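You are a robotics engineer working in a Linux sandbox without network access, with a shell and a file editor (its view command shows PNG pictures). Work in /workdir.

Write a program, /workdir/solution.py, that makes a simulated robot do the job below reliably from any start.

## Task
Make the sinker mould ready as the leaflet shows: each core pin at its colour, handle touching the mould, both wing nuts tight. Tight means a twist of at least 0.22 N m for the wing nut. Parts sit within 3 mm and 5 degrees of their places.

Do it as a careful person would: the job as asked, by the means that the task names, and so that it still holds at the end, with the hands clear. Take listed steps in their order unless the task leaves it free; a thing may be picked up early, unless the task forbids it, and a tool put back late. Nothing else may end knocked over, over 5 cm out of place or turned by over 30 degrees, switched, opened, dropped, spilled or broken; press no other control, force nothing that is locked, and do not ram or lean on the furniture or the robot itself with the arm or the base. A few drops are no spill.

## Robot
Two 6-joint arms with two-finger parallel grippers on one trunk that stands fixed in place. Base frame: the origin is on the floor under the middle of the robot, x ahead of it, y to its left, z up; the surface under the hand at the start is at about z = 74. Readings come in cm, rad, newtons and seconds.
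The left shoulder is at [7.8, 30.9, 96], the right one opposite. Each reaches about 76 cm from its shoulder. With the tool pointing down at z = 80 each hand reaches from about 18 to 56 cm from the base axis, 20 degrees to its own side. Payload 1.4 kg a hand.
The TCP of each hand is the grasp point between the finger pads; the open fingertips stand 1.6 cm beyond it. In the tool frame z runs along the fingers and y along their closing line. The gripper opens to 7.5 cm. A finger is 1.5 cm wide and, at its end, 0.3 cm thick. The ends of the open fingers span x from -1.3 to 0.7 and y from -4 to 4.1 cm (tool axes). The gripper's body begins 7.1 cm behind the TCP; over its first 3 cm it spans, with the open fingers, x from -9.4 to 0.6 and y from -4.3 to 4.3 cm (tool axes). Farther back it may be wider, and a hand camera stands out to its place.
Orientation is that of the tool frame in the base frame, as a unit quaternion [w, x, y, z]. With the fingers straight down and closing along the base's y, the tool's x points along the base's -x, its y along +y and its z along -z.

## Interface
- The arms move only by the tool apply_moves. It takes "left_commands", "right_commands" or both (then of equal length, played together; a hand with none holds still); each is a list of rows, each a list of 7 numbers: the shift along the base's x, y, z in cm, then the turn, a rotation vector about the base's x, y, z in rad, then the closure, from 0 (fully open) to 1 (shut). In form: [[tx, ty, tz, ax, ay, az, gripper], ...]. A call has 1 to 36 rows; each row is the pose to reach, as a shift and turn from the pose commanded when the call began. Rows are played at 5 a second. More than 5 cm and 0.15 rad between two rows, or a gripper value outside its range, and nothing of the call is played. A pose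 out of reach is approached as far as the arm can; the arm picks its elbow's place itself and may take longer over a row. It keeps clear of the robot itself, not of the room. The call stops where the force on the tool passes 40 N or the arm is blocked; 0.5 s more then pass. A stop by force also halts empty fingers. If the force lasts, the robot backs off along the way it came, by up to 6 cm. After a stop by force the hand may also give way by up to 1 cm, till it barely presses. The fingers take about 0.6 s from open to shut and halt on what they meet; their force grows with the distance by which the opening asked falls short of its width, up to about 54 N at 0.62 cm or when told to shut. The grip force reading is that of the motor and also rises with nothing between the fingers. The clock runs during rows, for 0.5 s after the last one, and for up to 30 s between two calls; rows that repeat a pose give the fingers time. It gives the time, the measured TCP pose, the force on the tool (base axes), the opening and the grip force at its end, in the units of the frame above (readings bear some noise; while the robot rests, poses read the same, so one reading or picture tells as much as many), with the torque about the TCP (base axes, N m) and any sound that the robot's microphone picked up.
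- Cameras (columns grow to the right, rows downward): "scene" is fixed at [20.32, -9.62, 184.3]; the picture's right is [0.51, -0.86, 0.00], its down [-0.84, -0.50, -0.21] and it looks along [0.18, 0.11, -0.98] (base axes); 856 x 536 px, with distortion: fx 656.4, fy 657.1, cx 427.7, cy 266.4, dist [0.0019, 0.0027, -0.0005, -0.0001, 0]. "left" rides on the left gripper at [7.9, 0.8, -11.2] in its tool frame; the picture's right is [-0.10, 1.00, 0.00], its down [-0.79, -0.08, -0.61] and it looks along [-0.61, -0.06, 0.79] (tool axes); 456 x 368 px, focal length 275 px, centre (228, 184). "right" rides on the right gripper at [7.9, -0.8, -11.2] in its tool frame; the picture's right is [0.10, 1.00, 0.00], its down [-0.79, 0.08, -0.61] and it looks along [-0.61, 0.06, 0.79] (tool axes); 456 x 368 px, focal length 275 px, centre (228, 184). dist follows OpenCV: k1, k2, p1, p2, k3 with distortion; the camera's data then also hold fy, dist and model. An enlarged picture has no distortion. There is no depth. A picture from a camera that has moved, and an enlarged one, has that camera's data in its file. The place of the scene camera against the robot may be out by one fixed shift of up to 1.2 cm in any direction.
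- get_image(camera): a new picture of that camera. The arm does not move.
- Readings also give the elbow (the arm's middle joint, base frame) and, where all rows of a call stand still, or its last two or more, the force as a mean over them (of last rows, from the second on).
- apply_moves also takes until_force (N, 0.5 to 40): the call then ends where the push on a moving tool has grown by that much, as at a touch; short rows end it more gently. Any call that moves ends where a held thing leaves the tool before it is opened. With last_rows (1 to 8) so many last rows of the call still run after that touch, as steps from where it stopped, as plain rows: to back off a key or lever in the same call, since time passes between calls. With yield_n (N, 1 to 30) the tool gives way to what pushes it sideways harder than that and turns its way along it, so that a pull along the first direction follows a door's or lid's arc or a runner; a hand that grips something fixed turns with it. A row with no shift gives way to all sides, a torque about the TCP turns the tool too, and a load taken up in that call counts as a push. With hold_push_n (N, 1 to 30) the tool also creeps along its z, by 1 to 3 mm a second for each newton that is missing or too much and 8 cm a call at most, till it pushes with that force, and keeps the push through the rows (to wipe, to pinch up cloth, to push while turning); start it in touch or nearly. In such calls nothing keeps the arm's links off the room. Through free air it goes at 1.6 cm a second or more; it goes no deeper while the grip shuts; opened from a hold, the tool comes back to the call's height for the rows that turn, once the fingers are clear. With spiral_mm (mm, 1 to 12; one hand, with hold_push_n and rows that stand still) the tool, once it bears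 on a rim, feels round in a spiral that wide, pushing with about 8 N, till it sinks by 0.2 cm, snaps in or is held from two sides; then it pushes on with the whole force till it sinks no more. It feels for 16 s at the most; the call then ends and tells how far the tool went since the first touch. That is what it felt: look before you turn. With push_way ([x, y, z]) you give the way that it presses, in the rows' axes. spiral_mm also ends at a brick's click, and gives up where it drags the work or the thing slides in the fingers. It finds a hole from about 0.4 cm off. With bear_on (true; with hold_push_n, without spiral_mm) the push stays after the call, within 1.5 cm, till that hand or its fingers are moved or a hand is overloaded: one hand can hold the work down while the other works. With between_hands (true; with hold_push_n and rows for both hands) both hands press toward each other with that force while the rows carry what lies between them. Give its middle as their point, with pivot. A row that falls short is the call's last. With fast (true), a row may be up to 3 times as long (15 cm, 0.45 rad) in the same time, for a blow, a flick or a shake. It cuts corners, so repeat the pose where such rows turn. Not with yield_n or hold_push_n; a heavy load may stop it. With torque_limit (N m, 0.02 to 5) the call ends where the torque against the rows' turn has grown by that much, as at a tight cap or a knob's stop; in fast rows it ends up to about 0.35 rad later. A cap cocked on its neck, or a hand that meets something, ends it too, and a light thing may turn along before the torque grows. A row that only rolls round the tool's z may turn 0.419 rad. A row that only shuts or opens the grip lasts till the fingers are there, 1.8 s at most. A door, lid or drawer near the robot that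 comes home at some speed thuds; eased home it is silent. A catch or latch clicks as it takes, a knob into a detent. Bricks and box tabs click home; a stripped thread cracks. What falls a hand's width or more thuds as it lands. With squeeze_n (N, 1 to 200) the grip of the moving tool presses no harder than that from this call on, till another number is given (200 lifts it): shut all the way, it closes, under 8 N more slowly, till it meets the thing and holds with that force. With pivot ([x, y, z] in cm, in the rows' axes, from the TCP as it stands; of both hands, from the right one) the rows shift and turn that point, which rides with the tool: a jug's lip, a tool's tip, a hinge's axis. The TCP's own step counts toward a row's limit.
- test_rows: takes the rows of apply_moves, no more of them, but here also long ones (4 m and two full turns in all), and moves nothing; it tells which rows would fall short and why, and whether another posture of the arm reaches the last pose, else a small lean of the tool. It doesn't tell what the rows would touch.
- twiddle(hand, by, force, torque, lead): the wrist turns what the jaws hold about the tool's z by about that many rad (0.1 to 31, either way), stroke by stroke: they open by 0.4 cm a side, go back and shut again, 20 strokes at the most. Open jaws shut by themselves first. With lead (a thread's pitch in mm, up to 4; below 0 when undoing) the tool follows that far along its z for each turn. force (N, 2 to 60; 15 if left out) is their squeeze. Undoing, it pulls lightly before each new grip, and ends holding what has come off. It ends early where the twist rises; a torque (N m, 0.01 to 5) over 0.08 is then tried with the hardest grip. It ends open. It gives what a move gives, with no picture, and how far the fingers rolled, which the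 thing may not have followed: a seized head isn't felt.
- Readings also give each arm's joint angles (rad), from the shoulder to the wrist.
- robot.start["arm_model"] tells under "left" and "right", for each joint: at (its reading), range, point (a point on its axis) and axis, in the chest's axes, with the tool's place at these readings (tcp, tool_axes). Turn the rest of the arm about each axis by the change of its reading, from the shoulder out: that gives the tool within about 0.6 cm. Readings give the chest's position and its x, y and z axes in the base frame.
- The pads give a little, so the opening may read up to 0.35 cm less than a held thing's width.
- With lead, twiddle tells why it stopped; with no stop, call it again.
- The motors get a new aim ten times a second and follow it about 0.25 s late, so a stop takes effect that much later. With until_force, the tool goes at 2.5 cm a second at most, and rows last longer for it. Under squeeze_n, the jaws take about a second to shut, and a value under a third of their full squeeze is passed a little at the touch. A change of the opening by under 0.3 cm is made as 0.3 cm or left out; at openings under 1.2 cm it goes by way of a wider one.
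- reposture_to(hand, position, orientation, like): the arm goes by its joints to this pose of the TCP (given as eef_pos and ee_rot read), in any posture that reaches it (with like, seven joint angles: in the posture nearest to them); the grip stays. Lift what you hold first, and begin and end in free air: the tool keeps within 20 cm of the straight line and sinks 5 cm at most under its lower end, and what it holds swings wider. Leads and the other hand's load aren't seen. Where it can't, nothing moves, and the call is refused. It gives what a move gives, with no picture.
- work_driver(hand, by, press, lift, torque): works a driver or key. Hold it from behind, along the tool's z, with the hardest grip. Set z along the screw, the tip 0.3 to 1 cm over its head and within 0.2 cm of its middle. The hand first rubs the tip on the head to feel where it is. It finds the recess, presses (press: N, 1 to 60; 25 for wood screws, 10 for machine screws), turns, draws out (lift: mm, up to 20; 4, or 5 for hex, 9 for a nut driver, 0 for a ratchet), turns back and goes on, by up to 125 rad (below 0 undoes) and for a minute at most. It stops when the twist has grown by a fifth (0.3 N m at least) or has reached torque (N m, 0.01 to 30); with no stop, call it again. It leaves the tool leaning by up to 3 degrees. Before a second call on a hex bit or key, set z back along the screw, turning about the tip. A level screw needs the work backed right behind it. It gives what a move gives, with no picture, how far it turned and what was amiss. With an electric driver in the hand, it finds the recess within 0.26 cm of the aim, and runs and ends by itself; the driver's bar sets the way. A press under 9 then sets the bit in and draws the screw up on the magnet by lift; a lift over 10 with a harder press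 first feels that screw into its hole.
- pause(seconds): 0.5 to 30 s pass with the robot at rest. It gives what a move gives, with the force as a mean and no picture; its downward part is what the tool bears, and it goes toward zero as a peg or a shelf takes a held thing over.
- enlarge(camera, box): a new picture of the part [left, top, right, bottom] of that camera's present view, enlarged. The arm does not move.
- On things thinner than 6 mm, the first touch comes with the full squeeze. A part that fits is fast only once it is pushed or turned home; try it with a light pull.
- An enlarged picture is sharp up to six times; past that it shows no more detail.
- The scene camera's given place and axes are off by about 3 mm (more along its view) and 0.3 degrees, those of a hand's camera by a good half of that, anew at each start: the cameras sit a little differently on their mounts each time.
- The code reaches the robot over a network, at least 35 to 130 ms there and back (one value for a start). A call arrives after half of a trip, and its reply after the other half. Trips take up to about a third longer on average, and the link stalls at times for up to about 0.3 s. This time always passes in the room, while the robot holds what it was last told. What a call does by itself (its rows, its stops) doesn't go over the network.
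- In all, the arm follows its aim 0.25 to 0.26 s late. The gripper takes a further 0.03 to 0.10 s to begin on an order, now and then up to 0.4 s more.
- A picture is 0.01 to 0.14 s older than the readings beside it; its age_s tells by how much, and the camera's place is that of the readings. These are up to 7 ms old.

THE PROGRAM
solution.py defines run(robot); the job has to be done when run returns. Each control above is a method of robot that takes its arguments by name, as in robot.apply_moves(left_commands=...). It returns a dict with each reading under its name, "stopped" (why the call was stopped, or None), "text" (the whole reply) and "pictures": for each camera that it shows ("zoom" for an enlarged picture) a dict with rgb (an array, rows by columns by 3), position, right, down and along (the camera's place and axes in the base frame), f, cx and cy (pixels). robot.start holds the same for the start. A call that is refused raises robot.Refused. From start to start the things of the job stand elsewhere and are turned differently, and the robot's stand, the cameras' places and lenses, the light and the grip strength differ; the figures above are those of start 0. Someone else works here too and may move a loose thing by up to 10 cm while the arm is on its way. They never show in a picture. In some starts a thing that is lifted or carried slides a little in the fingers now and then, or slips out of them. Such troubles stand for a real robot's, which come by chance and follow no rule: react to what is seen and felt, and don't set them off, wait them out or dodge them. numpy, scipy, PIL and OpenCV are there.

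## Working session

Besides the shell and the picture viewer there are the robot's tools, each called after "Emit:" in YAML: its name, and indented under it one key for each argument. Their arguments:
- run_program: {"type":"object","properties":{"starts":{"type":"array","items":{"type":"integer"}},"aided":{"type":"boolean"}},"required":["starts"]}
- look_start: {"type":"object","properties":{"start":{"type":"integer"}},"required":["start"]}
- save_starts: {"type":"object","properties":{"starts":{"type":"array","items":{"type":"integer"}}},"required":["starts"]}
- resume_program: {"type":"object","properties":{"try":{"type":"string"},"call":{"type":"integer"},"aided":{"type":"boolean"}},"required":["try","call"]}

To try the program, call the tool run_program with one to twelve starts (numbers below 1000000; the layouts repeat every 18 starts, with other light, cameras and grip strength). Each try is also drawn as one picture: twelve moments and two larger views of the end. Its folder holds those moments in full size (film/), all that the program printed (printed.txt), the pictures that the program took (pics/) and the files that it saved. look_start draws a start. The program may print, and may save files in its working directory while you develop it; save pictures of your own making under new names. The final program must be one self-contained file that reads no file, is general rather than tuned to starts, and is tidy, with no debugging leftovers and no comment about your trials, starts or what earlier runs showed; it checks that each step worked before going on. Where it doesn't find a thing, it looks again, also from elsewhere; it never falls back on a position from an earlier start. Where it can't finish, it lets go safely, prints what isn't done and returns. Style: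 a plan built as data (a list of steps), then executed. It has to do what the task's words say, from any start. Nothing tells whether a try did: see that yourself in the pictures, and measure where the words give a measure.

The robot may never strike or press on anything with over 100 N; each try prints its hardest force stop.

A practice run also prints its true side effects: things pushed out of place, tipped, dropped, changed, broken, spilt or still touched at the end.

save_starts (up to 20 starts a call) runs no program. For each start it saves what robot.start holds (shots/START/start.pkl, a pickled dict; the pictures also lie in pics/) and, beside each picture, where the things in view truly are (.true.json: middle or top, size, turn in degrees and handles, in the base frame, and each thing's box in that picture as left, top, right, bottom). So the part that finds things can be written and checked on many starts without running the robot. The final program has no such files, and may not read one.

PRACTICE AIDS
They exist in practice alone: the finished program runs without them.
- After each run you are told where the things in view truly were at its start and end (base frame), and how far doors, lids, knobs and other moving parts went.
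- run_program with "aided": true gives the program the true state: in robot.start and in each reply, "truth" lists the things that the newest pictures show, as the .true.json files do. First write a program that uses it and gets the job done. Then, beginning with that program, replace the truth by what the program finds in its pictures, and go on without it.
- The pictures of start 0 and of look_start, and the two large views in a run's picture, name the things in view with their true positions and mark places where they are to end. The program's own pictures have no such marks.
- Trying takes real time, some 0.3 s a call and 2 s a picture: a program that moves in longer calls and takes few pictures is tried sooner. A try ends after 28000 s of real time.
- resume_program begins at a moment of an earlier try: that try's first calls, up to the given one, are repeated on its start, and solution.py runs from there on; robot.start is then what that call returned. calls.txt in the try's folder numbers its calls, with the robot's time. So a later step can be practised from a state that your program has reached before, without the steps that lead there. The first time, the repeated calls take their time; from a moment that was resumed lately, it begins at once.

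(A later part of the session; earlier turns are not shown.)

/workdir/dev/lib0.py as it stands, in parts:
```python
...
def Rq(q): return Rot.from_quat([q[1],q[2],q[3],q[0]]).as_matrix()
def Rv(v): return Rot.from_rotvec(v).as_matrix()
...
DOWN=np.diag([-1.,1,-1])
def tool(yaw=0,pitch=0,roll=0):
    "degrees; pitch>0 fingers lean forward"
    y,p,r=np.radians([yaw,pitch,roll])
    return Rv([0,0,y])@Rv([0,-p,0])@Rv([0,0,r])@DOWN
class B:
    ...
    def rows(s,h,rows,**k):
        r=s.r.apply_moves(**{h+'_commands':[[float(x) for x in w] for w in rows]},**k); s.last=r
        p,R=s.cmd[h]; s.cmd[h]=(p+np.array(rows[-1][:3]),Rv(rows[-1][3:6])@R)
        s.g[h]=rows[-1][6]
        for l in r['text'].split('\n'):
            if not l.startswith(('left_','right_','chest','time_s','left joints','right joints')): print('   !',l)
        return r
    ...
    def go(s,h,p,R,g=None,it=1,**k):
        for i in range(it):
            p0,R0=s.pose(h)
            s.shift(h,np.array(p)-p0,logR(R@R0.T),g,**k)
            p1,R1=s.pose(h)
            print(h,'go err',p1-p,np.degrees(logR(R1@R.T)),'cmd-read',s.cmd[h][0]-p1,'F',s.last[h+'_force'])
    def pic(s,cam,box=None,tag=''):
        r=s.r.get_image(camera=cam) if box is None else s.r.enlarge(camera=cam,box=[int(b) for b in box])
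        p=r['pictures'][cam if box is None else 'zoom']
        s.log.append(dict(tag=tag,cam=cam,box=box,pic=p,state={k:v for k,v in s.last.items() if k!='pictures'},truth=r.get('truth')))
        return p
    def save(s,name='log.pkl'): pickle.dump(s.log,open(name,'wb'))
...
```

View /tmp/m.png

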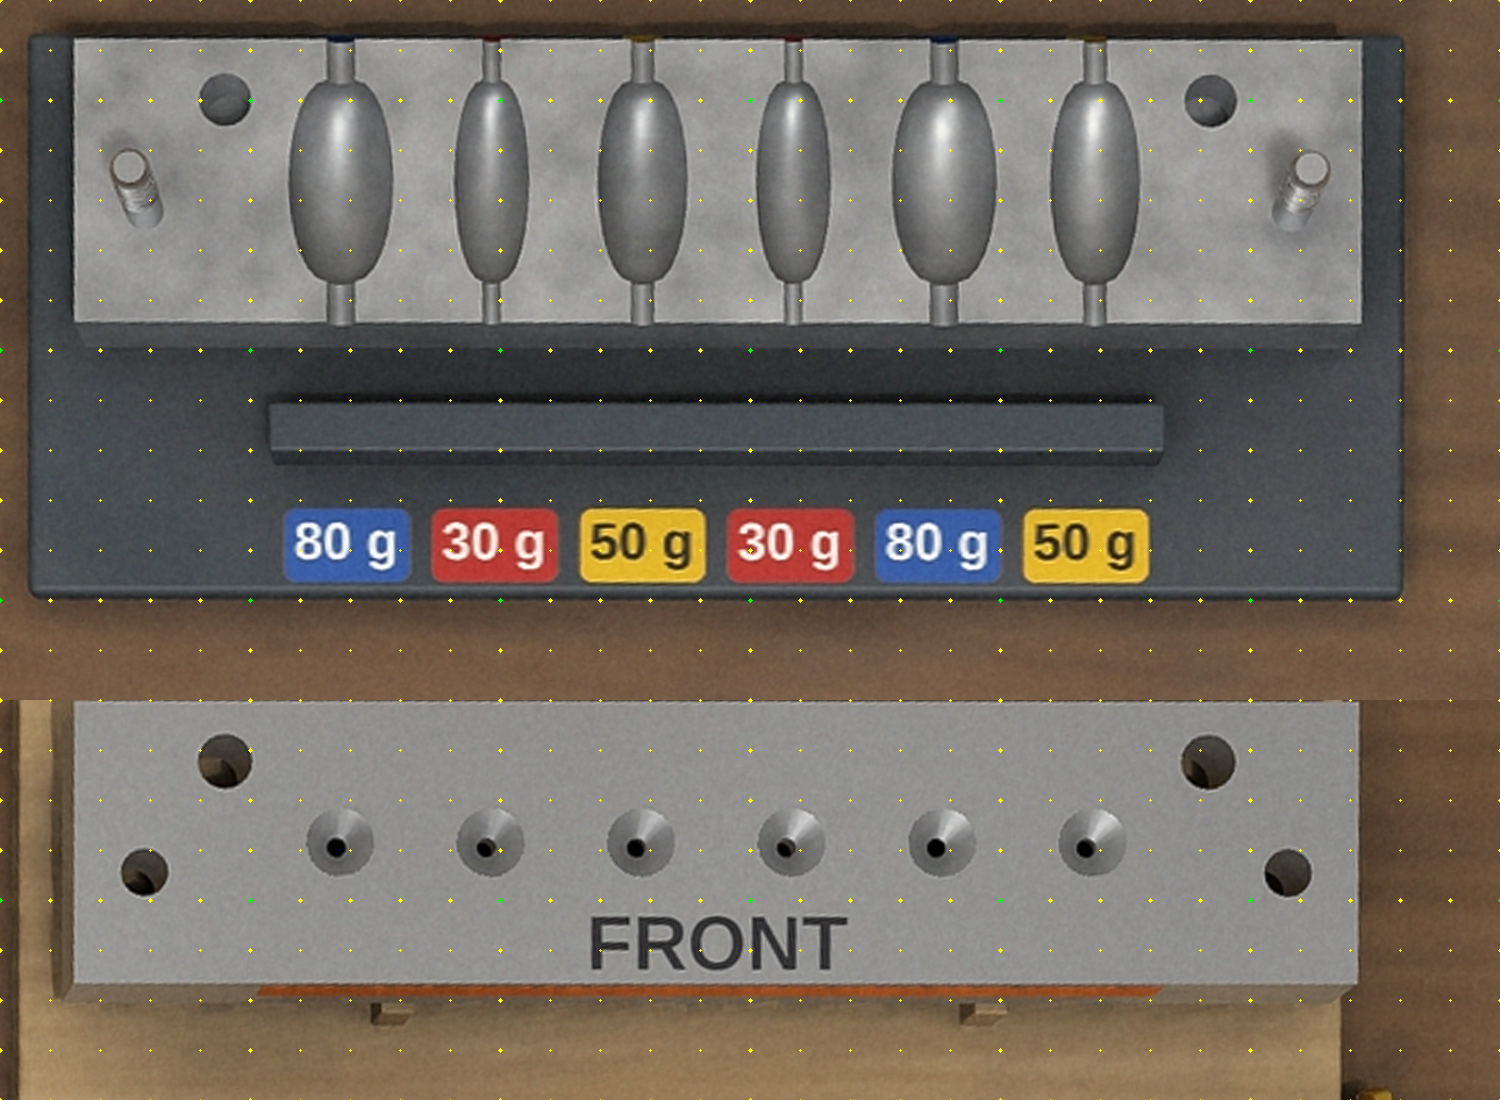

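```bash
cd /workdir; cat > dev/p10_geom.py <<'E'
import math

import cv2
import numpy as np

# ---------------------------------------------------------------- geometry

EX, EY, EZ = np.eye(3)
rad, deg = math.radians, math.degrees


def vec(*a):
    return np.array(a, float)


def norm(v):
    return float(np.linalg.norm(v))


def unit(v):
    v = np.asarray(v, float)
    return v / np.maximum(np.linalg.norm(v, axis=-1, keepdims=True), 1e-12)


def rot(v):
    """Rotation matrix of a rotation vector."""
    return cv2.Rodrigues(np.asarray(v, float))[0]


def rotvec(R):
    """Rotation vector of a rotation matrix."""
    w = vec(R[2, 1] - R[1, 2], R[0, 2] - R[2, 0], R[1, 0] - R[0, 1]) / 2
    s, c = norm(w), (np.trace(R[:3, :3]) - 1) / 2
    if c < -0.9:
        return cv2.Rodrigues(np.ascontiguousarray(R[:3, :3]))[0].ravel()
    return w * (math.atan2(s, c) / s if s > 1e-12 else 1.0)


def frame(p=(0, 0, 0), R=None):
    T = np.eye(4)
    T[:3, 3] = p
    if R is not None:
        T[:3, :3] = R[:3, :3]
    return T


def inv(T):
    return frame(-T[:3, :3].T @ T[:3, 3], T[:3, :3].T)


def apply(T, P):
    return np.asarray(P, float) @ T[:3, :3].T + T[:3, 3]


def flat(x, y, z, yaw):
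    return frame((x, y, z), rot(EZ * yaw))


def yaw_of(T):
    return math.atan2(T[1, 0], T[0, 0])


def tilt_of(T):
    return math.acos(np.clip(T[2, 2], -1, 1))


def wrap(a, period=2 * math.pi):
    return (a + period / 2) % period - period / 2


def nudge(T, d):
    """T shifted by d[:3] and turned by d[3:] about its own origin, both in the outer frame's axes."""
    return frame(T[:3, 3] + d[:3], rot(d[3:]) @ T[:3, :3])


def gap(A, B):
    """The nudge that takes B to A."""
    return np.r_[A[:3, 3] - B[:3, 3], rotvec(A[:3, :3] @ B[:3, :3].T)]


def turn_between(a, b):
    """Smallest rotation that takes direction a to direction b."""
    w = np.cross(a, b)
    return rot(unit(w) * math.atan2(norm(w), float(np.dot(a, b))))
E
cat > dev/edges0.py <<'E'
from p10_geom import *
class Shape:
    def __init__(s):
        s.rows=[]; s.rods=[]; s.boxes=[]; s.caps=[]
    def line(s,a,b,n1,n2=None,side=None,col=None,w=1,step=.2,n=None):
        a,b=np.array(a,float),np.array(b,float)
        n=n or max(2,int(round(norm(b-a)/step)))
        for t in (np.arange(n)+.5)/n:
            s.rows.append(np.r_[a+(b-a)*t,unit(b-a),n1,n1 if n2 is None else n2,(0,0,0) if side is None else side,(0,0,0) if col is None else col,w])
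    def ring(s,c,r,axis=EZ,col=None,w=1,n=20,outer=False,arc=None,ry=None):
        u=unit(np.cross(EY if abs(axis[1])<.9 else EZ,axis)); v=np.cross(axis,u)
        ry=ry or r
        for a in (np.arange(n)+.5)/n*2*np.pi:
            e=u*np.cos(a)+v*np.sin(a)
            if arc is not None and not arc(e): continue
            s.rows.append(np.r_[np.array(c)+r*u*np.cos(a)+ry*v*np.sin(a),unit(-r*u*np.sin(a)+ry*v*np.cos(a)),axis,e if outer else axis,-e,(0,0,0) if col is None else col,w])
    def done(s):
        s.E=np.array(s.rows); return s
def hidden(eye,P,boxes,caps):
    d=P-eye; L=np.linalg.norm(d,axis=1); d=d/L[:,None]; h=np.zeros(len(P),bool)
    dd=np.where(abs(d)<1e-9,1e-9,d)
    for lo,hi in boxes:
        t1=(np.array(lo)-eye)/dd;t2=(np.array(hi)-eye)/dd
        tn=np.minimum(t1,t2).max(1);tf=np.maximum(t1,t2).min(1)
        h|=(tn<tf)&(tn<L-.02)&(tf>0)
    return h
def prep(rgb,s=0.8):
    return cv2.GaussianBlur(rgb.astype(np.float32),(0,0),s)
def project(p,X): return np.stack([p['cx']+p['f']*X[...,0]/X[...,2],p['cy']+p['f']*X[...,1]/X[...,2]],-1)
def visible(sh,T,p):
    E=sh.E; eye=inv(T)[:3,3]; v=unit(eye-E[:,:3])
    ok=(np.maximum((v*E[:,6:9]).sum(1),(v*E[:,9:12]).sum(1))>.12)&~hidden(eye,E[:,:3],sh.boxes,sh.caps)
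    u=project(p,apply(T,E[:,:3])); H,W=p['rgb'].shape[:2]
    return ok&(u[:,0]>3)&(u[:,0]<W-4)&(u[:,1]>3)&(u[:,1]<H-4)
def search(img,p,T,E,L,off=-.5):
    u=project(p,apply(T,E[:,:3])); t=unit(project(p,apply(T,E[:,:3]+.01*E[:,3:6]))-u); n=t[:,::-1]*[1,-1]
    sd=project(p,apply(T,E[:,:3]+.01*E[:,12:15]))-u
    n=n*np.where((n*sd).sum(1)<0,-1,1)[:,None]
    k=np.arange(-L-1,L+1.01,.5); pr=0
    for j in(-1.5,0,1.5):
        g=(u[:,None]+k[None,:,None]*n[:,None]+j*t[:,None]+off).astype(np.float32)
        pr=pr+cv2.remap(img,g[...,0],g[...,1],cv2.INTER_LINEAR,borderMode=cv2.BORDER_REPLICATE)/3
    g=pr[:,2:]-pr[:,:-2];k=k[1:-1]
    col=E[:,15:18]; m=np.where((abs(col).sum(1)>0)[:,None],np.maximum((g*unit(col)[:,None]).sum(2),0),np.linalg.norm(g,axis=2))
    pk=(m[:,1:-1]>m[:,:-2])&(m[:,1:-1]>=m[:,2:])
    sc=pk*m[:,1:-1]*np.exp(-.5*(k[1:-1]/(L*.7))**2)
    i=sc.argmax(1)+1;r=np.arange(len(u));a,b,c=m[r,i-1],m[r,i],m[r,i+1]
    d=k[i]+.25*(a-c)/np.minimum(a-2*b+c,-1e-6)
    return u+n*d[:,None],n,np.where(sc.max(1)>0,b,0)
def camT(p): return frame(p['position'],np.array([p['right'],p['down'],p['along']]).T)
def ortho(T):
    U,_,V=np.linalg.svd(T[:3,:3]);return frame(T[:3,3],U@V)
def shift_search(img,p,T,E,R=40):
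    gx=cv2.Sobel(img,cv2.CV_32F,1,0)/8;gy=cv2.Sobel(img,cv2.CV_32F,0,1)/8
    u=project(p,apply(T,E[:,:3])); t=unit(project(p,apply(T,E[:,:3]+.01*E[:,3:6]))-u); n=t[:,::-1]*[1,-1]
    pad=lambda a:np.pad(a,((R+1,R+1),(R+1,R+1),(0,0)))
    gx,gy=pad(gx),pad(gy);S=0
    for (x,y),(a,b) in zip(np.round(u).astype(int),n):
        S=S+np.minimum(np.linalg.norm(a*gx[y+1:y+2*R+2,x+1:x+2*R+2]+b*gy[y+1:y+2*R+2,x+1:x+2*R+2],axis=2),12)
    S=cv2.GaussianBlur(S,(0,0),1.5)
    y,x=np.unravel_index(S.argmax(),S.shape);c=u.mean(0)
    ray=lambda w:unit([(w[0]-p['cx'])/p['f'],(w[1]-p['cy'])/p['f'],1])
    return frame(R=turn_between(ray(c),ray(c+[x-R,y-R])))@T,S.max()/len(u)
def jac(p,T,P,n):
    X=apply(T,P);f=p['f'];z=X[:,2]
    g=np.stack([n[:,0]*f/z,n[:,1]*f/z,-f*(n[:,0]*X[:,0]+n[:,1]*X[:,1])/z**2],1)
    return np.hstack([g,np.cross(X-T[:3,3],g)])
def refine(img,p,T,sh,Ls=(8,5,3,2,2),pri=(1,1,1,.03,.03,.03),mask=None):
    T0=T
    for L in Ls:
        ok=visible(sh,T,p)
        if mask is not None: ok&=mask(project(p,apply(T,sh.E[:,:3])))
        E=sh.E[ok];m,n,s=search(img,p,T,E,L)
        for it in range(4):
            r=((m-project(p,apply(T,E[:,:3])))*n).sum(1);J=jac(p,T,E[:,:3],n)
            w=E[:,18]*np.minimum(s/15,1)/(1+(r/(L*.25))**2)**2
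            W=np.diag(1/np.array(pri)**2)
            T=nudge(T,np.linalg.solve(J.T@(J*w[:,None])+W,J.T@(w*r)+W@gap(T0,T)))
    return T,ok,m,n,s,r
def draw(p,T,sh,sc=1):
    im=cv2.resize(p['rgb'][...,::-1],None,fx=sc,fy=sc,interpolation=cv2.INTER_CUBIC).copy()
    for u in project(p,apply(T,sh.E[visible(sh,T,p),:3])): cv2.circle(im,tuple(int(x) for x in (u*sc-.5)*16),12,(0,255,0),-1,cv2.LINE_AA,4)
    return im
E
cat > dev/ba.py <<'E'
import sys,pickle; sys.path.insert(0,'/workdir/dev')
from edges0 import *
from scipy.optimize import least_squares
np.set_printoptions(precision=3,suppress=True,linewidth=160)
G=(1,1,1)
def mould(q):
    s=Shape(); zt=0.;L=12.8;Wd=q['hw']
    for sx in(-1,1):
        s.line((sx*L,-Wd,0),(sx*L,Wd,0),EZ,sx*EX,-sx*EX,G,n=24)
        s.ring((sx*q['hx'],q['hy'],0),q['hr'],col=(-1,-1,-1))
        s.ring((sx*q['sx'],q['sy'],q['sz']),q['sr'],n=16)
        s.line((sx*q['bx'],q['by0']+.3,q['bz']),(sx*q['bx'],q['by1']-.3,q['bz']),EZ,w=.3,n=30)
        s.line((sx*q['rx'],q['ry0'],q['rz']),(sx*q['rx'],q['ry1'],q['rz']),EZ,w=.3,n=5)
        s.line((sx*L,-Wd,-.1),(sx*L,-Wd,q['lz']+.1),-EY,sx*EX,n=6)
    xs=[-12.8,-8,-7,-5,-4,-2,-1,1,2,4,5,7,8,12.8]
    for a,b in zip(xs[::2],xs[1::2]):
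        for sy in(-1,1): s.line((a,sy*Wd,0),(b,sy*Wd,0),EZ,sy*EY,-sy*EY,G,n=int((b-a)*4))
    s.line((-8.9,q['ry1'],q['rz']),(8.9,q['ry1'],q['rz']),EZ,w=.3,n=40)
    s.line((-8.9,q['ry0'],q['rz']),(8.9,q['ry0'],q['rz']),EZ,w=.3,n=40)
    s.line((-13.7,q['by0'],q['bz']),(13.7,q['by0'],q['bz']),EZ,w=.3,n=60)
    s.line((-12.7,-Wd,q['lz']),(12.7,-Wd,q['lz']),-EY,w=.3,n=60)
    for i,c in enumerate('BRYRBY'):
        x=(i-2.5)*q['pitch'];col={'B':(0,.3,1),'R':(1,0,0),'Y':(1,.8,0)}[c]
        for k in(-1,1):
            s.line((x+k*q['lw'],q['ly']-.5,q['lz']),(x+k*q['lw'],q['ly']+.5,q['lz']),EZ,None,-k*EX,col,n=5)
            s.line((x-1,q['ly']+k*q['lh'],q['lz']),(x+1,q['ly']+k*q['lh'],q['lz']),EZ,None,-k*EY,col,n=8)
        s.ring(((i-2.5)*3,0,0),q['c'+c],ry=q['cl'],arc=lambda e:abs(e[0])>.5,w=.5)
    s.boxes=[((-12.75,-Wd+.05,q['lz']),(12.75,Wd-.05,-.05)),((-8.9,q['ry0']+.05,q['lz']),(8.9,q['ry1']-.05,q['rz']-.05))]
    return s.done()
MQ=dict(hw=2.8,hx=9.8,hy=1.6,hr=.52,sx=11.4,sy=-.6,sz=3.5,sr=.3,bx=14,by0=-8.4,by1=3,bz=-2.05,rx=9,ry0=-5.5,ry1=-4.5,rz=-.75,lz=-2,pitch=3,lw=1.3,lh=.75,ly=-7.6,cB=1.04,cR=.74,cY=.9,cl=2.2)
def top(q):
    s=Shape();L=12.8;Wd=q['hw'];h=q['h']
    for sx in(-1,1):
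        s.line((sx*L,-Wd,0),(sx*L,Wd,0),EZ,sx*EX,n=24)
        s.line((sx*L,-Wd,-h),(sx*L,Wd,-h),sx*EX,n=24)
        s.line((-L,sx*Wd,0),(L,sx*Wd,0),EZ,sx*EY,n=80)
        s.line((sx*L,-Wd,-.1),(sx*L,-Wd,-h+.1),-EY,sx*EX,n=6)
        s.ring((sx*q['hx'],q['hy'],0),q['hr'],col=(-1,-1,-1))
        s.ring((sx*q['sx'],q['sy'],0),q['sr'],col=(-1,-1,-1))
        s.line((sx*q['ox'],-Wd,q['o0']-.1),(sx*q['ox'],-Wd,q['o1']+.1),-EY,None,-sx*EX,(1,-.3,-1),n=4)
    s.line((-L,-Wd,-h),(L,-Wd,-h),-EY,n=80)
    s.line((-8.8,-Wd,q['o0']),(8.8,-Wd,q['o0']),-EY,None,-EZ,(1,-.3,-1),n=50)
    s.line((-8.8,-Wd,q['o1']),(8.8,-Wd,q['o1']),-EY,None,EZ,(1,-.3,-1),n=50)
    for i in range(6): s.ring(((i-2.5)*q['pitch'],q['cy'],0),q['cr'],w=.5)
    return s.done()
TQ=dict(hw=2.8,h=1.4,hx=9.8,hy=1.6,hr=.54,sx=11.4,sy=-.6,sr=.47,ox=9,o0=-.1,o1=-.7,pitch=3,cy=0,cr=.67)
def bundle(build,q,views,Ls=(7,4,3,2,2),fix=()):
    keys=[k for k in q if k not in fix]
    for L in Ls:
        sh=build(q);obs=[]
        for v in views:
            v['T'],ok,m,n,s,r=refine(v['img'],v['p'],v['T'],sh,(L,),pri=(2,2,2,.02,.02,.02));obs.append((ok,m,n,s))
        for it in range(5):
            sh=build(q);D=[(build({**q,k:q[k]+1e-4}).E[:,:3]-sh.E[:,:3])/1e-4 for k in keys]
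            N=len(keys)+6*len(views);H=np.eye(N)*1;g=np.zeros(N);rs=[]
            for i,(v,(ok,m,n,s)) in enumerate(zip(views,obs)):
                E=sh.E[ok];r=((m-project(v['p'],apply(v['T'],E[:,:3])))*n).sum(1);Jp=jac(v['p'],v['T'],E[:,:3],n)
                J=np.zeros((len(r),N));J[:,len(keys)+6*i:len(keys)+6*i+6]=Jp
                for k,d in enumerate(D): J[:,k]=((d[ok]@v['T'][:3,:3].T)*Jp[:,:3]).sum(1)
                w=E[:,18]*np.minimum(s/15,1)/(1+(r/(L*.35))**2)**2;H+=J.T@(J*w[:,None]);g+=J.T@(w*r);rs.append(np.median(abs(r)))
            d=np.linalg.solve(H,g)
            for k,x in zip(keys,d): q[k]+=x
            for i,v in enumerate(views): v['T']=nudge(v['T'],d[len(keys)+6*i:][:6])
    print({k:round(float(x),3) for k,x in q.items()},np.array(rs))
def views_of(name,off,starts=(14,2,7,8,13),run='004'):
    V=[]
    for st in starts:
        L=pickle.load(open(f'/workdir/runs/{run}_start{st}/log.pkl','rb'))
        t=[t for t in L[0]['truth'] if t['name']==name][0]
        W=flat(*t['centre'][:2],74,rad(t['yaw']))@frame(off)
        for l in L:
            if l['tag']==name: V.append(dict(p=l['pic'],img=prep(l['pic']['rgb']),T=inv(ortho(camT(l['pic'])))@W))
    return V
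if __name__=='__main__':
    for name,build,q,off in(('sinker mould',mould,MQ,(0,2.7,2.8)),('mould top',top,TQ,(0,0,3.6))):
        V=views_of(name,off);sh=build(q)
        for v in V:
            v['T'],_=shift_search(v['img'],v['p'],v['T'],sh.E[visible(sh,v['T'],v['p'])],70)
            v['T']=refine(v['img'],v['p'],v['T'],sh,(10,7,5),pri=(2,2,2,.02,.02,.02))[0]
        bundle(build,q,V);sh=build(q)
        ims=[draw(v['p'],v['T'],sh) for v in V]
        cv2.imwrite(f'/tmp/{name[-3:]}.png',np.vstack([np.hstack([ims[0],ims[4]]),np.hstack([ims[7],ims[9]])]))
E
time python3 dev/ba.py
```

```text
{'hw': 2.807, 'hx': 9.796, 'hy': 1.601, 'hr': 0.514, 'sx': 11.397, 'sy': -0.605, 'sz': 3.3, 'sr': 0.291, 'bx': 13.993, 'by0': -8.169, 'by1': 4.203, 'bz': -2.324, 'rx': 8.951, 'ry0': -5.405, 'ry1': -4.352, 'rz': -0.615, 'lz': -2.184, 'pitch': 3.0, 'lw': 1.279, 'lh': 0.686, 'ly': -7.321, 'cB': 1.046, 'cR': 0.747, 'cY': 0.897, 'cl': 2.238} [0.56  0.367 0.36  0.25  0.224 0.222 0.135 0.217 0.16  0.167 0.121 0.748 0.118 0.15  0.125]
{'hw': 2.806, 'h': 1.407, 'hx': 9.797, 'hy': 1.601, 'hr': 0.536, 'sx': 11.397, 'sy': -0.6, 'sr': 0.467, 'ox': 9.003, 'o0': -0.201, 'o1': -0.821, 'pitch': 2.999, 'cy': 0.001, 'cr': 0.672} [0.091 0.076 0.098 0.105 0.086 0.105 0.058 0.09  0.079 0.099 0.084 0.073 0.047 0.072 0.063]
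real	0m26.475s
user	0m31.904s
sys	0m0.379s
```

View /tmp/uld.png

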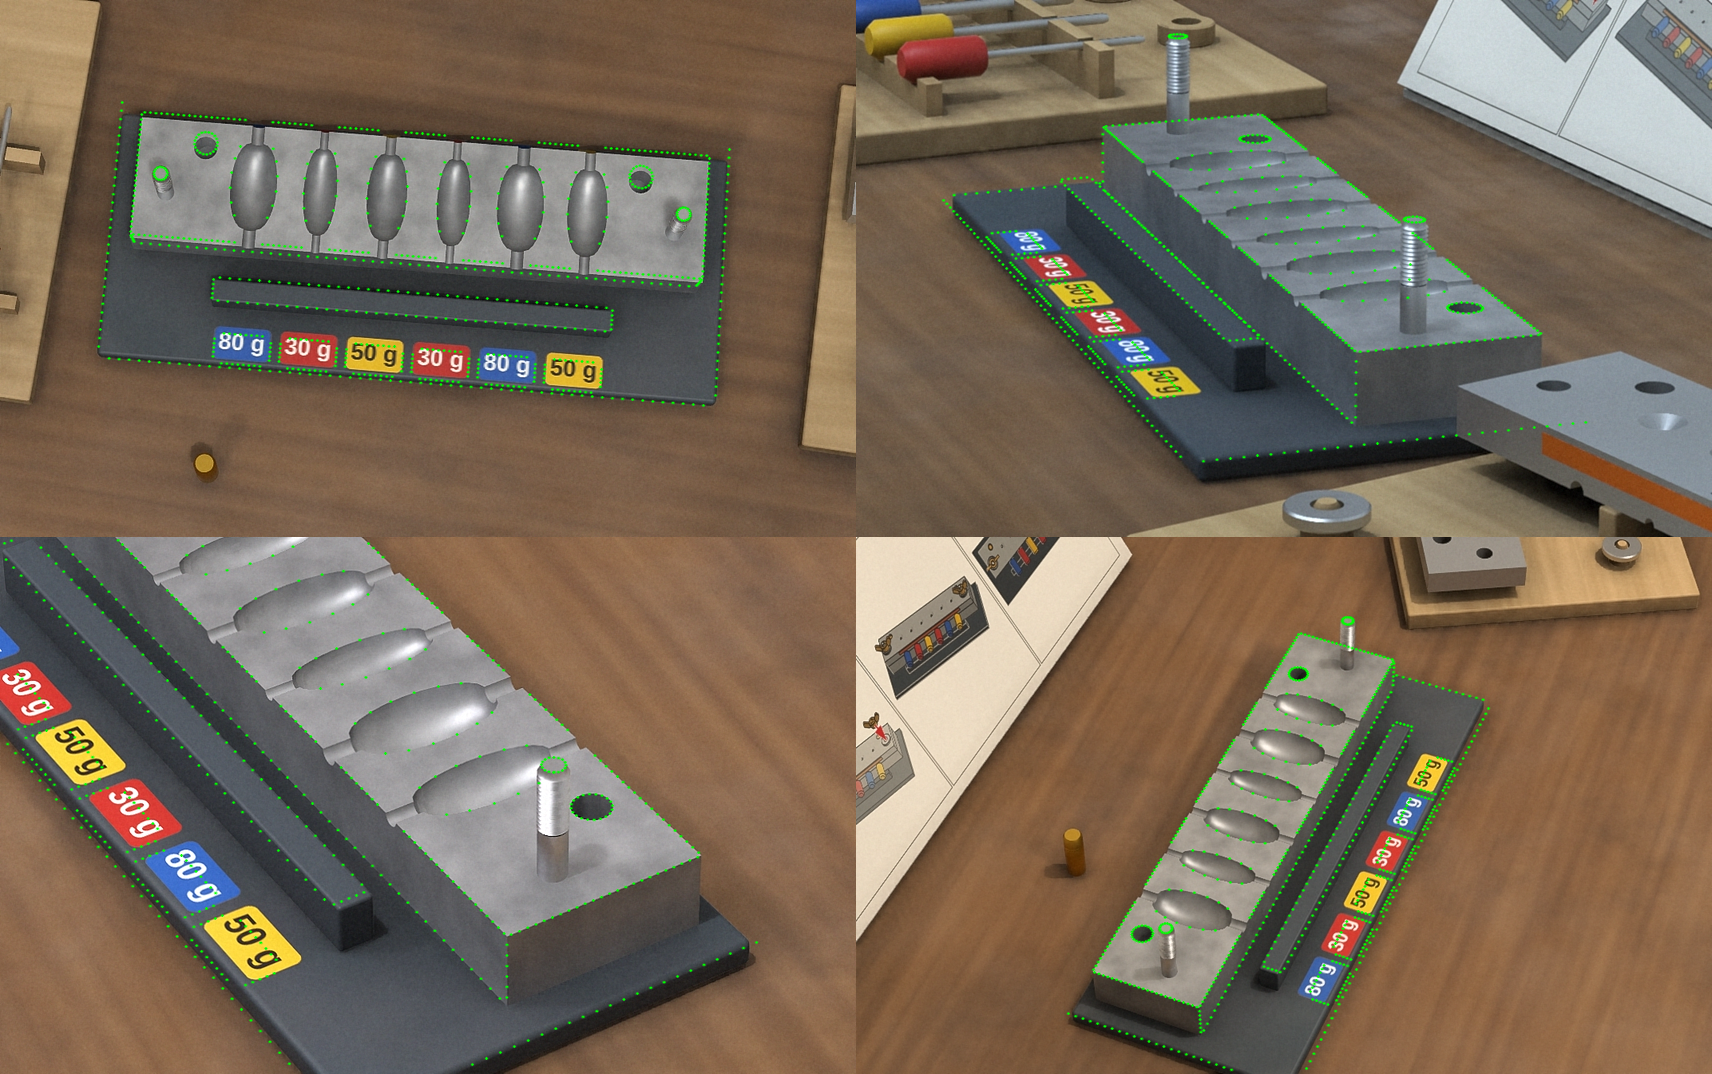

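```bash
cd /workdir; sed -i "s/sz=3.5/sz=3.3/; s/by0=-8.4,by1=3,bz=-2.05/by0=-7.95,by1=3.2,bz=-2.25/; s/ry0=-5.5,ry1=-4.5,rz=-.75,lz=-2,/ry0=-5.4,ry1=-4.4,rz=-.65,lz=-2.2,/; s/ly=-7.6/ly=-7.0/; s/(0,2.7,2.8)/(0,2.5,3.0)/; s/o0=-.1,o1=-.7/o0=-.2,o1=-.8/; s/bundle(build,q,V);/bundle(build,q,V,fix=('by1',));/" dev/ba.py; python3 dev/ba.py
cat >> dev/lib0.py <<'E'
def ik(h,p,R):
    s=1 if h=='left' else -1
    W=np.asarray(p)-16.63*R[:,2]-4.4*R[:,0]-[6,30*s,96]
    a=np.arctan2(W[1],W[0]);Q=Rv([0,0,-a])@R;z=Q[:,2]
    pitch=np.arctan2(z[0],-z[2]);side=np.arcsin(z[1])
    r=np.hypot(W[0],W[1])-2-7.4*np.sin(pitch);hh=W[2]+7.4*np.cos(pitch);D=np.hypot(r,hh)
    if D>50.8: return None
    fa=np.hypot(24.5,6);up=np.arctan2(hh,r)+np.arccos((26.4**2+D*D-fa*fa)/(2*26.4*D))
    fo=np.arctan2(hh-26.4*np.sin(up),r-26.4*np.cos(up))-np.arctan2(6,24.5)
    Q=(Rv([0,-pitch,0])@Rv([side,0,0])@DOWN).T@Q
    q=np.array([-s*a,np.pi/2-up,np.pi/2-(fo-(up-np.pi/2)),np.pi/2+fo-(np.pi/2-up)*0-pitch-0,side,np.arctan2(Q[1,0],Q[0,0])])
    return q
E
python3 - <<'E'
import sys; sys.path.insert(0,'/workdir/dev')
from lib0 import *
L=pickle.load(open('/workdir/runs/003_start14/log.pkl','rb'))+pickle.load(open('/workdir/runs/004_start14/log.pkl','rb'))
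for l in (L[0],L[5],L[7],L[9]):
  for h in('left','right'):
    s=l['state'];print(h,ik(h,s[h+'_eef_pos'],Rq(s[h+'_ee_rot'])),s[h+'_joint angles'])
E
```

```text
{'hw': 2.808, 'hx': 9.796, 'hy': 1.602, 'hr': 0.516, 'sx': 11.394, 'sy': -0.609, 'sz': 3.306, 'sr': 0.293, 'bx': 13.99, 'by0': -7.747, 'by1': 3.2, 'bz': -2.337, 'rx': 8.971, 'ry0': -5.185, 'ry1': -4.219, 'rz': -0.837, 'lz': -2.179, 'pitch': 2.999, 'lw': 1.279, 'lh': 0.745, 'ly': -6.803, 'cB': 1.047, 'cR': 0.747, 'cY': 0.897, 'cl': 2.236} [0.092 0.124 0.131 0.198 0.166 0.166 0.078 0.133 0.107 0.073 0.063 0.077 0.066 0.076 0.062]
{'hw': 2.806, 'h': 1.407, 'hx': 9.797, 'hy': 1.601, 'hr': 0.536, 'sx': 11.397, 'sy': -0.6, 'sr': 0.467, 'ox': 9.003, 'o0': -0.201, 'o1': -0.821, 'pitch': 2.999, 'cy': 0.001, 'cr': 0.672} [0.092 0.077 0.094 0.101 0.085 0.103 0.058 0.093 0.075 0.105 0.088 0.073 0.046 0.072 0.063]
left [ 0.15   0.704  1.267  1.173  0.004 -0.158] [0.15, 0.705, 0.0, 1.265, 1.173, 1.573, 0.155]
right [-0.672  0.086  1.72   1.331 -0.012 -0.66 ] [-0.672, 0.086, 0.0, 1.721, 1.33, 1.581, -0.66]
left [ 0.152  0.707  1.262  1.175  0.008 -0.158] [0.152, 0.705, 0.0, 1.264, 1.173, 1.576, 0.157]
right [-0.135  0.744  1.22   1.198  0.001 -0.131] [-0.134, 0.744, 0.0, 1.222, 1.197, 1.571, -0.131]
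left [ 0.157  0.712  1.256  1.175  0.01  -0.157] [0.157, 0.712, 0.0, 1.257, 1.175, 1.58, 0.157]
right [ 0.486  0.789  1.103  1.097 -0.084  0.492] [0.487, 0.791, 0.0, 1.101, 1.098, 1.656, 0.494]
left [-1.314  0.095  1.649  1.39   0.009  0.113] [-1.314, 0.096, 0.0, 1.648, 1.391, 1.581, -0.113]
right [-1.311  0.092  1.66   1.383 -0.013 -0.12 ] [-1.311, 0.093, 0.0, 1.66, 1.384, 1.585, -0.119]
```

```bash
cd /workdir; cat > solution.py <<'E'
import sys,os; sys.path.insert(0,'/workdir/dev')
from lib0 import *
import io,contextlib
def run(robot):
    b=B(robot); rng=np.random.default_rng(1)
    T={t['name']:t for t in robot.start['truth']}
    with contextlib.redirect_stdout(io.StringIO()):
      for h,s in(('left',1),('right',-1)):
        b.go(h,[28,s*45,97],tool())
      for h,s in(('left',1),('right',-1)):
        b.go(h,[40,s*15,92],tool())
        n=0
        while n<40:
            name='sinker mould' if n<30 else ('pin board' if s>0 else 'clamp board')
            c=np.array([*T[name]['centre'][:2],76])+[rng.uniform(-2,4),rng.uniform(-7,7),0]
            R=tool(rng.uniform(-50,50),rng.uniform(-20,25),rng.uniform(-40,40))
            d=rng.uniform(19,30)
            cam=c-d*R@np.array([-.35,0,.94]); p=cam-R@[7.9,0,-11.2]
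            q=ik(h,p,R)
            if q is None or p[2]<85 or cam[2]<88 or abs(q[5])>1.9 or q[3]<-1.5 or q[3]>1.5 or p[0]>58: continue
            b.go(h,p,R); b.pic(h,tag=name); n+=1
            b.log[-1]['cmd']=b.cmd[h]
            if n>30: b.pic(h,[114,0,342,184],tag=name)
        b.go(h,[28,s*45,97],tool())
    b.log[0]['truth0']=robot.start['truth']
    b.save()
E
```

```text
(no output)
```

Emit:
run_program:
  starts: [14,3,4]
  aided: true

```text
start 14: the program ran to its end; ended at 193 s after 186 calls; force stops 0; side effects: none; picture: runs/005_start14/film.png
truly, at the start (base frame, cm): sinker mould middle [48.4, -4.5, 77.1], turned -85.0 degrees; blue core pin middle [46.8, 25.4, 76.8], turned -89.0 degrees; red core pin middle [46.7, 29.0, 76.8], turned -89.0 degrees; yellow core pin middle [46.7, 32.6, 76.8], turned -89.0 degrees; red core pin middle [47.0, 14.6, 76.8], turned -89.0 degrees; blue core pin middle [46.9, 21.8, 76.8], turned -89.0 degrees; yellow core pin middle [47.0, 18.2, 76.8], turned -89.0 degrees; brass dowel middle [55.3, 27.7, 76.6], turned 91.0 degrees; brass dowel middle [37.2, 3.1, 75.4], turned 25.0 degrees; mould top middle [55.9, -36.2, 76.9], turned -89.0 degrees; thick washer middle [46.7, -26.3, 76.1], turned 91.0 degrees; thick washer middle [46.8, -31.3, 76.1], turned 91.0 degrees; wing nut middle [45.3, -35.9, 76.2], turned 48.0 degrees; wing nut middle [49.8, -50.7, 75.0], turned -167.0 degrees; pin board middle [48.2, 23.6, 75.5], turned -89.0 degrees; clamp board middle [51.4, -36.2, 75.2], turned -89.0 degrees
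truly, at the end (base frame, cm): sinker mould middle [48.4, -4.5, 77.1], turned -85.0 degrees; blue core pin middle [46.8, 25.4, 76.8], turned -89.0 degrees; red core pin middle [46.7, 29.0, 76.8], turned -89.0 degrees; yellow core pin middle [46.7, 32.6, 76.8], turned -89.0 degrees; red core pin middle [47.0, 14.6, 76.8], turned -89.0 degrees; blue core pin middle [46.9, 21.8, 76.8], turned -89.0 degrees; yellow core pin middle [47.0, 18.2, 76.8], turned -89.0 degrees; brass dowel middle [55.3, 27.7, 76.6], turned 91.0 degrees; brass dowel middle [37.2, 3.1, 75.4], turned 25.0 degrees; mould top middle [55.9, -36.2, 76.9], turned -89.0 degrees; thick washer middle [46.7, -26.3, 76.1], turned 91.0 degrees; thick washer middle [46.8, -31.3, 76.1], turned 91.0 degrees; wing nut middle [45.3, -35.9, 76.2], turned 48.0 degrees; wing nut middle [49.8, -50.7, 75.0], turned -167.0 degrees; clamp board middle [51.4, -36.2, 75.2], turned -89.0 degrees; pin board middle [48.2, 23.6, 75.5], turned -89.0 degrees

start 3: the program ran to its end; ended at 186 s after 186 calls; force stops 0; side effects: none; picture: runs/005_start3/film.png
truly, at the start (base frame, cm): sinker mould middle [44.0, -5.6, 77.1], turned -92.0 degrees; blue core pin middle [47.9, 30.2, 76.8], turned -95.0 degrees; red core pin middle [48.3, 33.8, 76.8], turned -95.0 degrees; yellow core pin middle [48.6, 37.4, 76.8], turned -95.0 degrees; red core pin middle [46.9, 19.5, 76.8], turned -95.0 degrees; blue core pin middle [47.6, 26.6, 76.8], turned -95.0 degrees; yellow core pin middle [47.3, 23.0, 76.8], turned -95.0 degrees; brass dowel middle [56.6, 31.6, 76.6], turned 85.0 degrees; brass dowel middle [60.7, 5.6, 75.4], turned 153.0 degrees; mould top middle [58.2, -38.5, 76.9], turned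 -99.0 degrees; thick washer middle [50.9, -27.2, 76.1], turned 81.0 degrees; thick washer middle [50.1, -32.1, 76.1], turned 81.0 degrees; wing nut middle [36.3, -36.3, 75.0], turned -153.0 degrees; wing nut middle [45.7, -51.4, 75.3], turned 81.0 degrees; pin board middle [49.1, 28.3, 75.5], turned -95.0 degrees; clamp board middle [53.7, -37.8, 75.2], turned -99.0 degrees
truly, at the end (base frame, cm): sinker mould middle [44.0, -5.6, 77.1], turned -92.0 degrees; blue core pin middle [47.9, 30.2, 76.8], turned -95.0 degrees; red core pin middle [48.3, 33.8, 76.8], turned -95.0 degrees; yellow core pin middle [48.6, 37.4, 76.8], turned -95.0 degrees; red core pin middle [46.9, 19.5, 76.8], turned -95.0 degrees; blue core pin middle [47.6, 26.6, 76.8], turned -95.0 degrees; yellow core pin middle [47.3, 23.0, 76.8], turned -95.0 degrees; brass dowel middle [56.6, 31.6, 76.6], turned 85.0 degrees; brass dowel middle [60.7, 5.6, 75.4], turned 153.0 degrees; mould top middle [58.2, -38.5, 76.9], turned -99.0 degrees; thick washer middle [50.9, -27.2, 76.1], turned 81.0 degrees; thick washer middle [50.1, -32.1, 76.1], turned 81.0 degrees; wing nut middle [36.3, -36.3, 75.0], turned -153.0 degrees; wing nut middle [45.7, -51.4, 75.3], turned 81.0 degrees; clamp board middle [53.7, -37.8, 75.2], turned -99.0 degrees; pin board middle [49.1, 28.3, 75.5], turned -95.0 degrees

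start 4: the program ran to its end; ended at 174 s after 186 calls; force stops 0; side effects: none; picture: runs/005_start4/film.png
truly, at the start (base frame, cm): sinker mould middle [44.4, -5.5, 77.1], turned -99.0 degrees; blue core pin middle [46.9, 25.6, 76.8], turned -87.0 degrees; red core pin middle [46.7, 29.2, 76.8], turned -87.0 degrees; yellow core pin middle [46.5, 32.8, 76.8], turned -87.0 degrees; red core pin middle [47.5, 14.8, 76.8], turned -87.0 degrees; blue core pin middle [47.1, 22.0, 76.8], turned -87.0 degrees; yellow core pin middle [47.3, 18.4, 76.8], turned -87.0 degrees; brass dowel middle [55.3, 28.3, 76.6], turned 93.0 degrees; brass dowel middle [40.8, 12.1, 76.6], turned -24.0 degrees; mould top middle [57.9, -39.8, 76.9], turned -93.0 degrees; thick washer middle [49.5, -29.2, 76.1], turned 87.0 degrees; thick washer middle [49.2, -34.2, 76.1], turned 87.0 degrees; wing nut middle [39.5, -38.7, 75.0], turned 76.0 degrees; wing nut middle [50.1, -49.3, 76.2], turned 41.0 degrees; pin board middle [48.3, 23.9, 75.5], turned -87.0 degrees; clamp board middle [53.4, -39.5, 75.2], turned -93.0 degrees
truly, at the end (base frame, cm): sinker mould middle [44.4, -5.5, 77.1], turned -99.0 degrees; blue core pin middle [46.9, 25.6, 76.8], turned -87.0 degrees; red core pin middle [46.7, 29.2, 76.8], turned -87.0 degrees; yellow core pin middle [46.5, 32.8, 76.8], turned -87.0 degrees; red core pin middle [47.5, 14.8, 76.8], turned -87.0 degrees; blue core pin middle [47.1, 22.0, 76.8], turned -87.0 degrees; yellow core pin middle [47.3, 18.4, 76.8], turned -87.0 degrees; brass dowel middle [55.3, 28.3, 76.6], turned 93.0 degrees; brass dowel middle [40.8, 12.1, 76.6], turned -24.0 degrees; mould top middle [57.9, -39.8, 76.9], turned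 -93.0 degrees; thick washer middle [49.5, -29.2, 76.1], turned 87.0 degrees; thick washer middle [49.2, -34.2, 76.1], turned 87.0 degrees; wing nut middle [39.5, -38.7, 75.0], turned 76.0 degrees; wing nut middle [50.1, -49.3, 76.2], turned 41.0 degrees; clamp board middle [53.4, -39.5, 75.2], turned -93.0 degrees; pin board middle [48.3, 23.9, 75.5], turned -87.0 degrees
```

```bash
cd /workdir; cat > dev/armerr.py <<'E'
import sys,pickle; sys.path.insert(0,'/workdir/dev')
from ba import *
from lib0 import Rq
MQ.update({'hw': 2.8, 'sz': 3.3, 'sr': 0.29, 'bx': 13.99, 'by0': -7.75, 'bz': -2.33, 'rx': 8.97, 'ry0': -5.19, 'ry1': -4.21, 'rz': -0.83, 'lz': -2.18, 'lw': 1.28, 'lh': 0.745, 'ly': -6.8, 'cl': 2.24})
sh=mould(MQ)
def mask(u):
    x,y=u[:,0],u[:,1]
    return (y<135)|((y<255)&(x>170)&(x<290))|((y<255)&(abs(x-228)>90+(y-135)*1.05))
out={}
for st in (14,3,4):
    L=pickle.load(open(f'/workdir/runs/005_start{st}/log.pkl','rb'))
    t=[t for t in L[0]['truth0'] if t['name']=='sinker mould'][0]
    W=flat(*t['centre'][:2],74,rad(t['yaw']))@frame((0,2.1,3))
    ims=[];res=[]
    for l in L:
        if l['tag']!='sinker mould':continue
        p=l['pic'];img=prep(p['rgb']);C=ortho(camT(p));T0=inv(C)@W;best=None
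        for a in (-6,-3,0,3,6):
          for sc in(.96,1,1.04):
            T=T0@flat(0,0,0,rad(a));T[:3,3]*=sc
            ok=visible(sh,T,p)&mask(project(p,apply(T,sh.E[:,:3])))
            T,s=shift_search(img,p,T,sh.E[ok][::3],40)
            if best is None or s>best[0]:best=(s,T)
        T,ok,m,n,s,r=refine(img,p,best[1],sh,(8,6,4,3,2,2),(2,2,2,.05,.05,.05),mask)
        h=l['cam'];tool=frame(l['state'][h+'_eef_pos'],Rq(l['state'][h+'_ee_rot']))
        true=W@inv(T)@inv(C)@tool
        d=gap(true,tool);q=np.mean((abs(r)<.6)&(s>8))
        res.append(dict(h=h,T=T,C=C,tool=tool,q=l['state'][h+'_joint angles'],qual=q,cmd=l['cmd'],W=W,F=l['state'][h+'_force']))
        if st==14 and len(res)%3==0: print(h,round(q,2),ok.sum(),d[:3],np.degrees(d[3:]))
        ims.append(draw(p,T,sh))
    out[st]=res
    if st==14: cv2.imwrite('/tmp/m.png',np.vstack([np.hstack(ims[i*30:i*30+4]) for i in range(2)]))
    print(st,np.round([r['qual'] for r in res],2))
pickle.dump(out,open('/tmp/armerr.pkl','wb'))
E
time python3 dev/armerr.py
```

```text
left 0.94 661 [ 0.196 -0.361 -0.305] [ 1.076 -2.365  0.504]
left 0.95 692 [ 0.164 -0.506 -0.244] [ 0.76  -2.19   0.383]
left 0.95 657 [ 0.275 -0.355 -0.142] [ 0.433 -2.035  0.936]
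left 0.94 543 [ 0.062 -0.662 -0.139] [ 0.774 -2.274  1.062]
left 0.94 479 [ 0.392 -0.318 -0.046] [ 0.024 -2.493  0.801]
left 0.97 600 [ 0.081 -0.391 -0.191] [ 0.749 -1.776  0.61 ]
left 0.98 513 [ 0.113 -0.228 -0.225] [ 0.632 -2.466  0.327]
left 0.97 554 [ 0.118 -0.674 -0.349] [ 0.922 -2.128  1.036]
left 0.97 494 [ 0.067 -0.393 -0.087] [ 0.413 -1.968  0.97 ]
left 0.95 596 [ 0.249 -0.418 -0.163] [ 0.49  -2.172  0.909]
right 0.84 525 [-0.1   -0.111 -0.035] [ 0.731 -0.323 -1.324]
right 0.84 692 [-0.242 -0.082 -0.058] [ 0.437  0.232 -1.268]
right 0.88 692 [-0.357  0.091 -0.141] [ 0.65  -0.224 -1.421]
right 0.81 661 [-0.224 -0.028 -0.221] [ 0.427 -0.198 -1.508]
right 0.9 599 [-0.22   0.041 -0.076] [ 0.596  0.013 -1.553]
right 0.85 571 [-0.112  0.02  -0.07 ] [ 0.848 -0.309 -1.384]
right 0.84 521 [ 0.131 -0.209 -0.123] [ 0.637 -0.25  -1.937]
right 0.87 551 [ 0.067  0.071 -0.036] [ 0.484  0.176 -1.688]
right 0.82 525 [-0.1   -0.199 -0.107] [ 0.529  0.49  -1.181]
right 0.86 748 [-0.197 -0.103 -0.039] [ 0.77  -0.016 -1.504]
14 [0.92 0.97 0.94 0.97 0.89 0.95 0.97 0.97 0.95 0.96 0.96 0.94 0.97 0.98 0.94 0.94 0.97 0.97 0.96 0.94 0.98 0.99 0.96 0.97 0.96 0.96 0.97 0.97 0.91 0.95 0.83
 0.85 0.84 0.73 0.89 0.84 0.88 0.78 0.88 0.88 0.74 0.81 0.83 0.88 0.9  0.9  0.82 0.85 0.86 0.91 0.84 0.82 0.74 0.87 0.84 0.74 0.82 0.78 0.88 0.86]
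3 [0.91 0.91 0.93 0.96 0.86 0.91 0.94 0.85 0.94 0.94 0.95 0.94 0.97 0.91 0.89 0.93 0.9  0.97 0.94 0.93 0.93 0.95 0.92 0.95 0.91 0.92 0.9  0.93 0.93 0.93 0.88
 0.97 0.97 0.89 0.96 0.92 0.98 0.95 0.97 0.94 0.95 0.97 0.94 0.94 0.97 0.98 0.98 0.94 0.9  0.92 0.97 0.97 0.97 0.98 0.81 0.96 0.96 0.96 0.97 0.89]
4 [0.86 0.91 0.92 0.97 0.91 0.88 0.9  0.9  0.92 0.94 0.94 0.94 0.94 0.92 0.89 0.94 0.93 0.96 0.96 0.94 0.93 0.97 0.92 0.96 0.94 0.92 0.89 0.91 0.94 0.93 0.79
 0.83 0.78 0.83 0.81 0.81 0.76 0.82 0.81 0.83 0.85 0.85 0.82 0.8  0.9  0.87 0.63 0.74 0.7  0.85 0.86 0.8  0.91 0.73 0.81 0.87 0.85 0.75 0.8  0.86]
real	1m28.239s
user	1m25.869s
sys	0m2.333s
```

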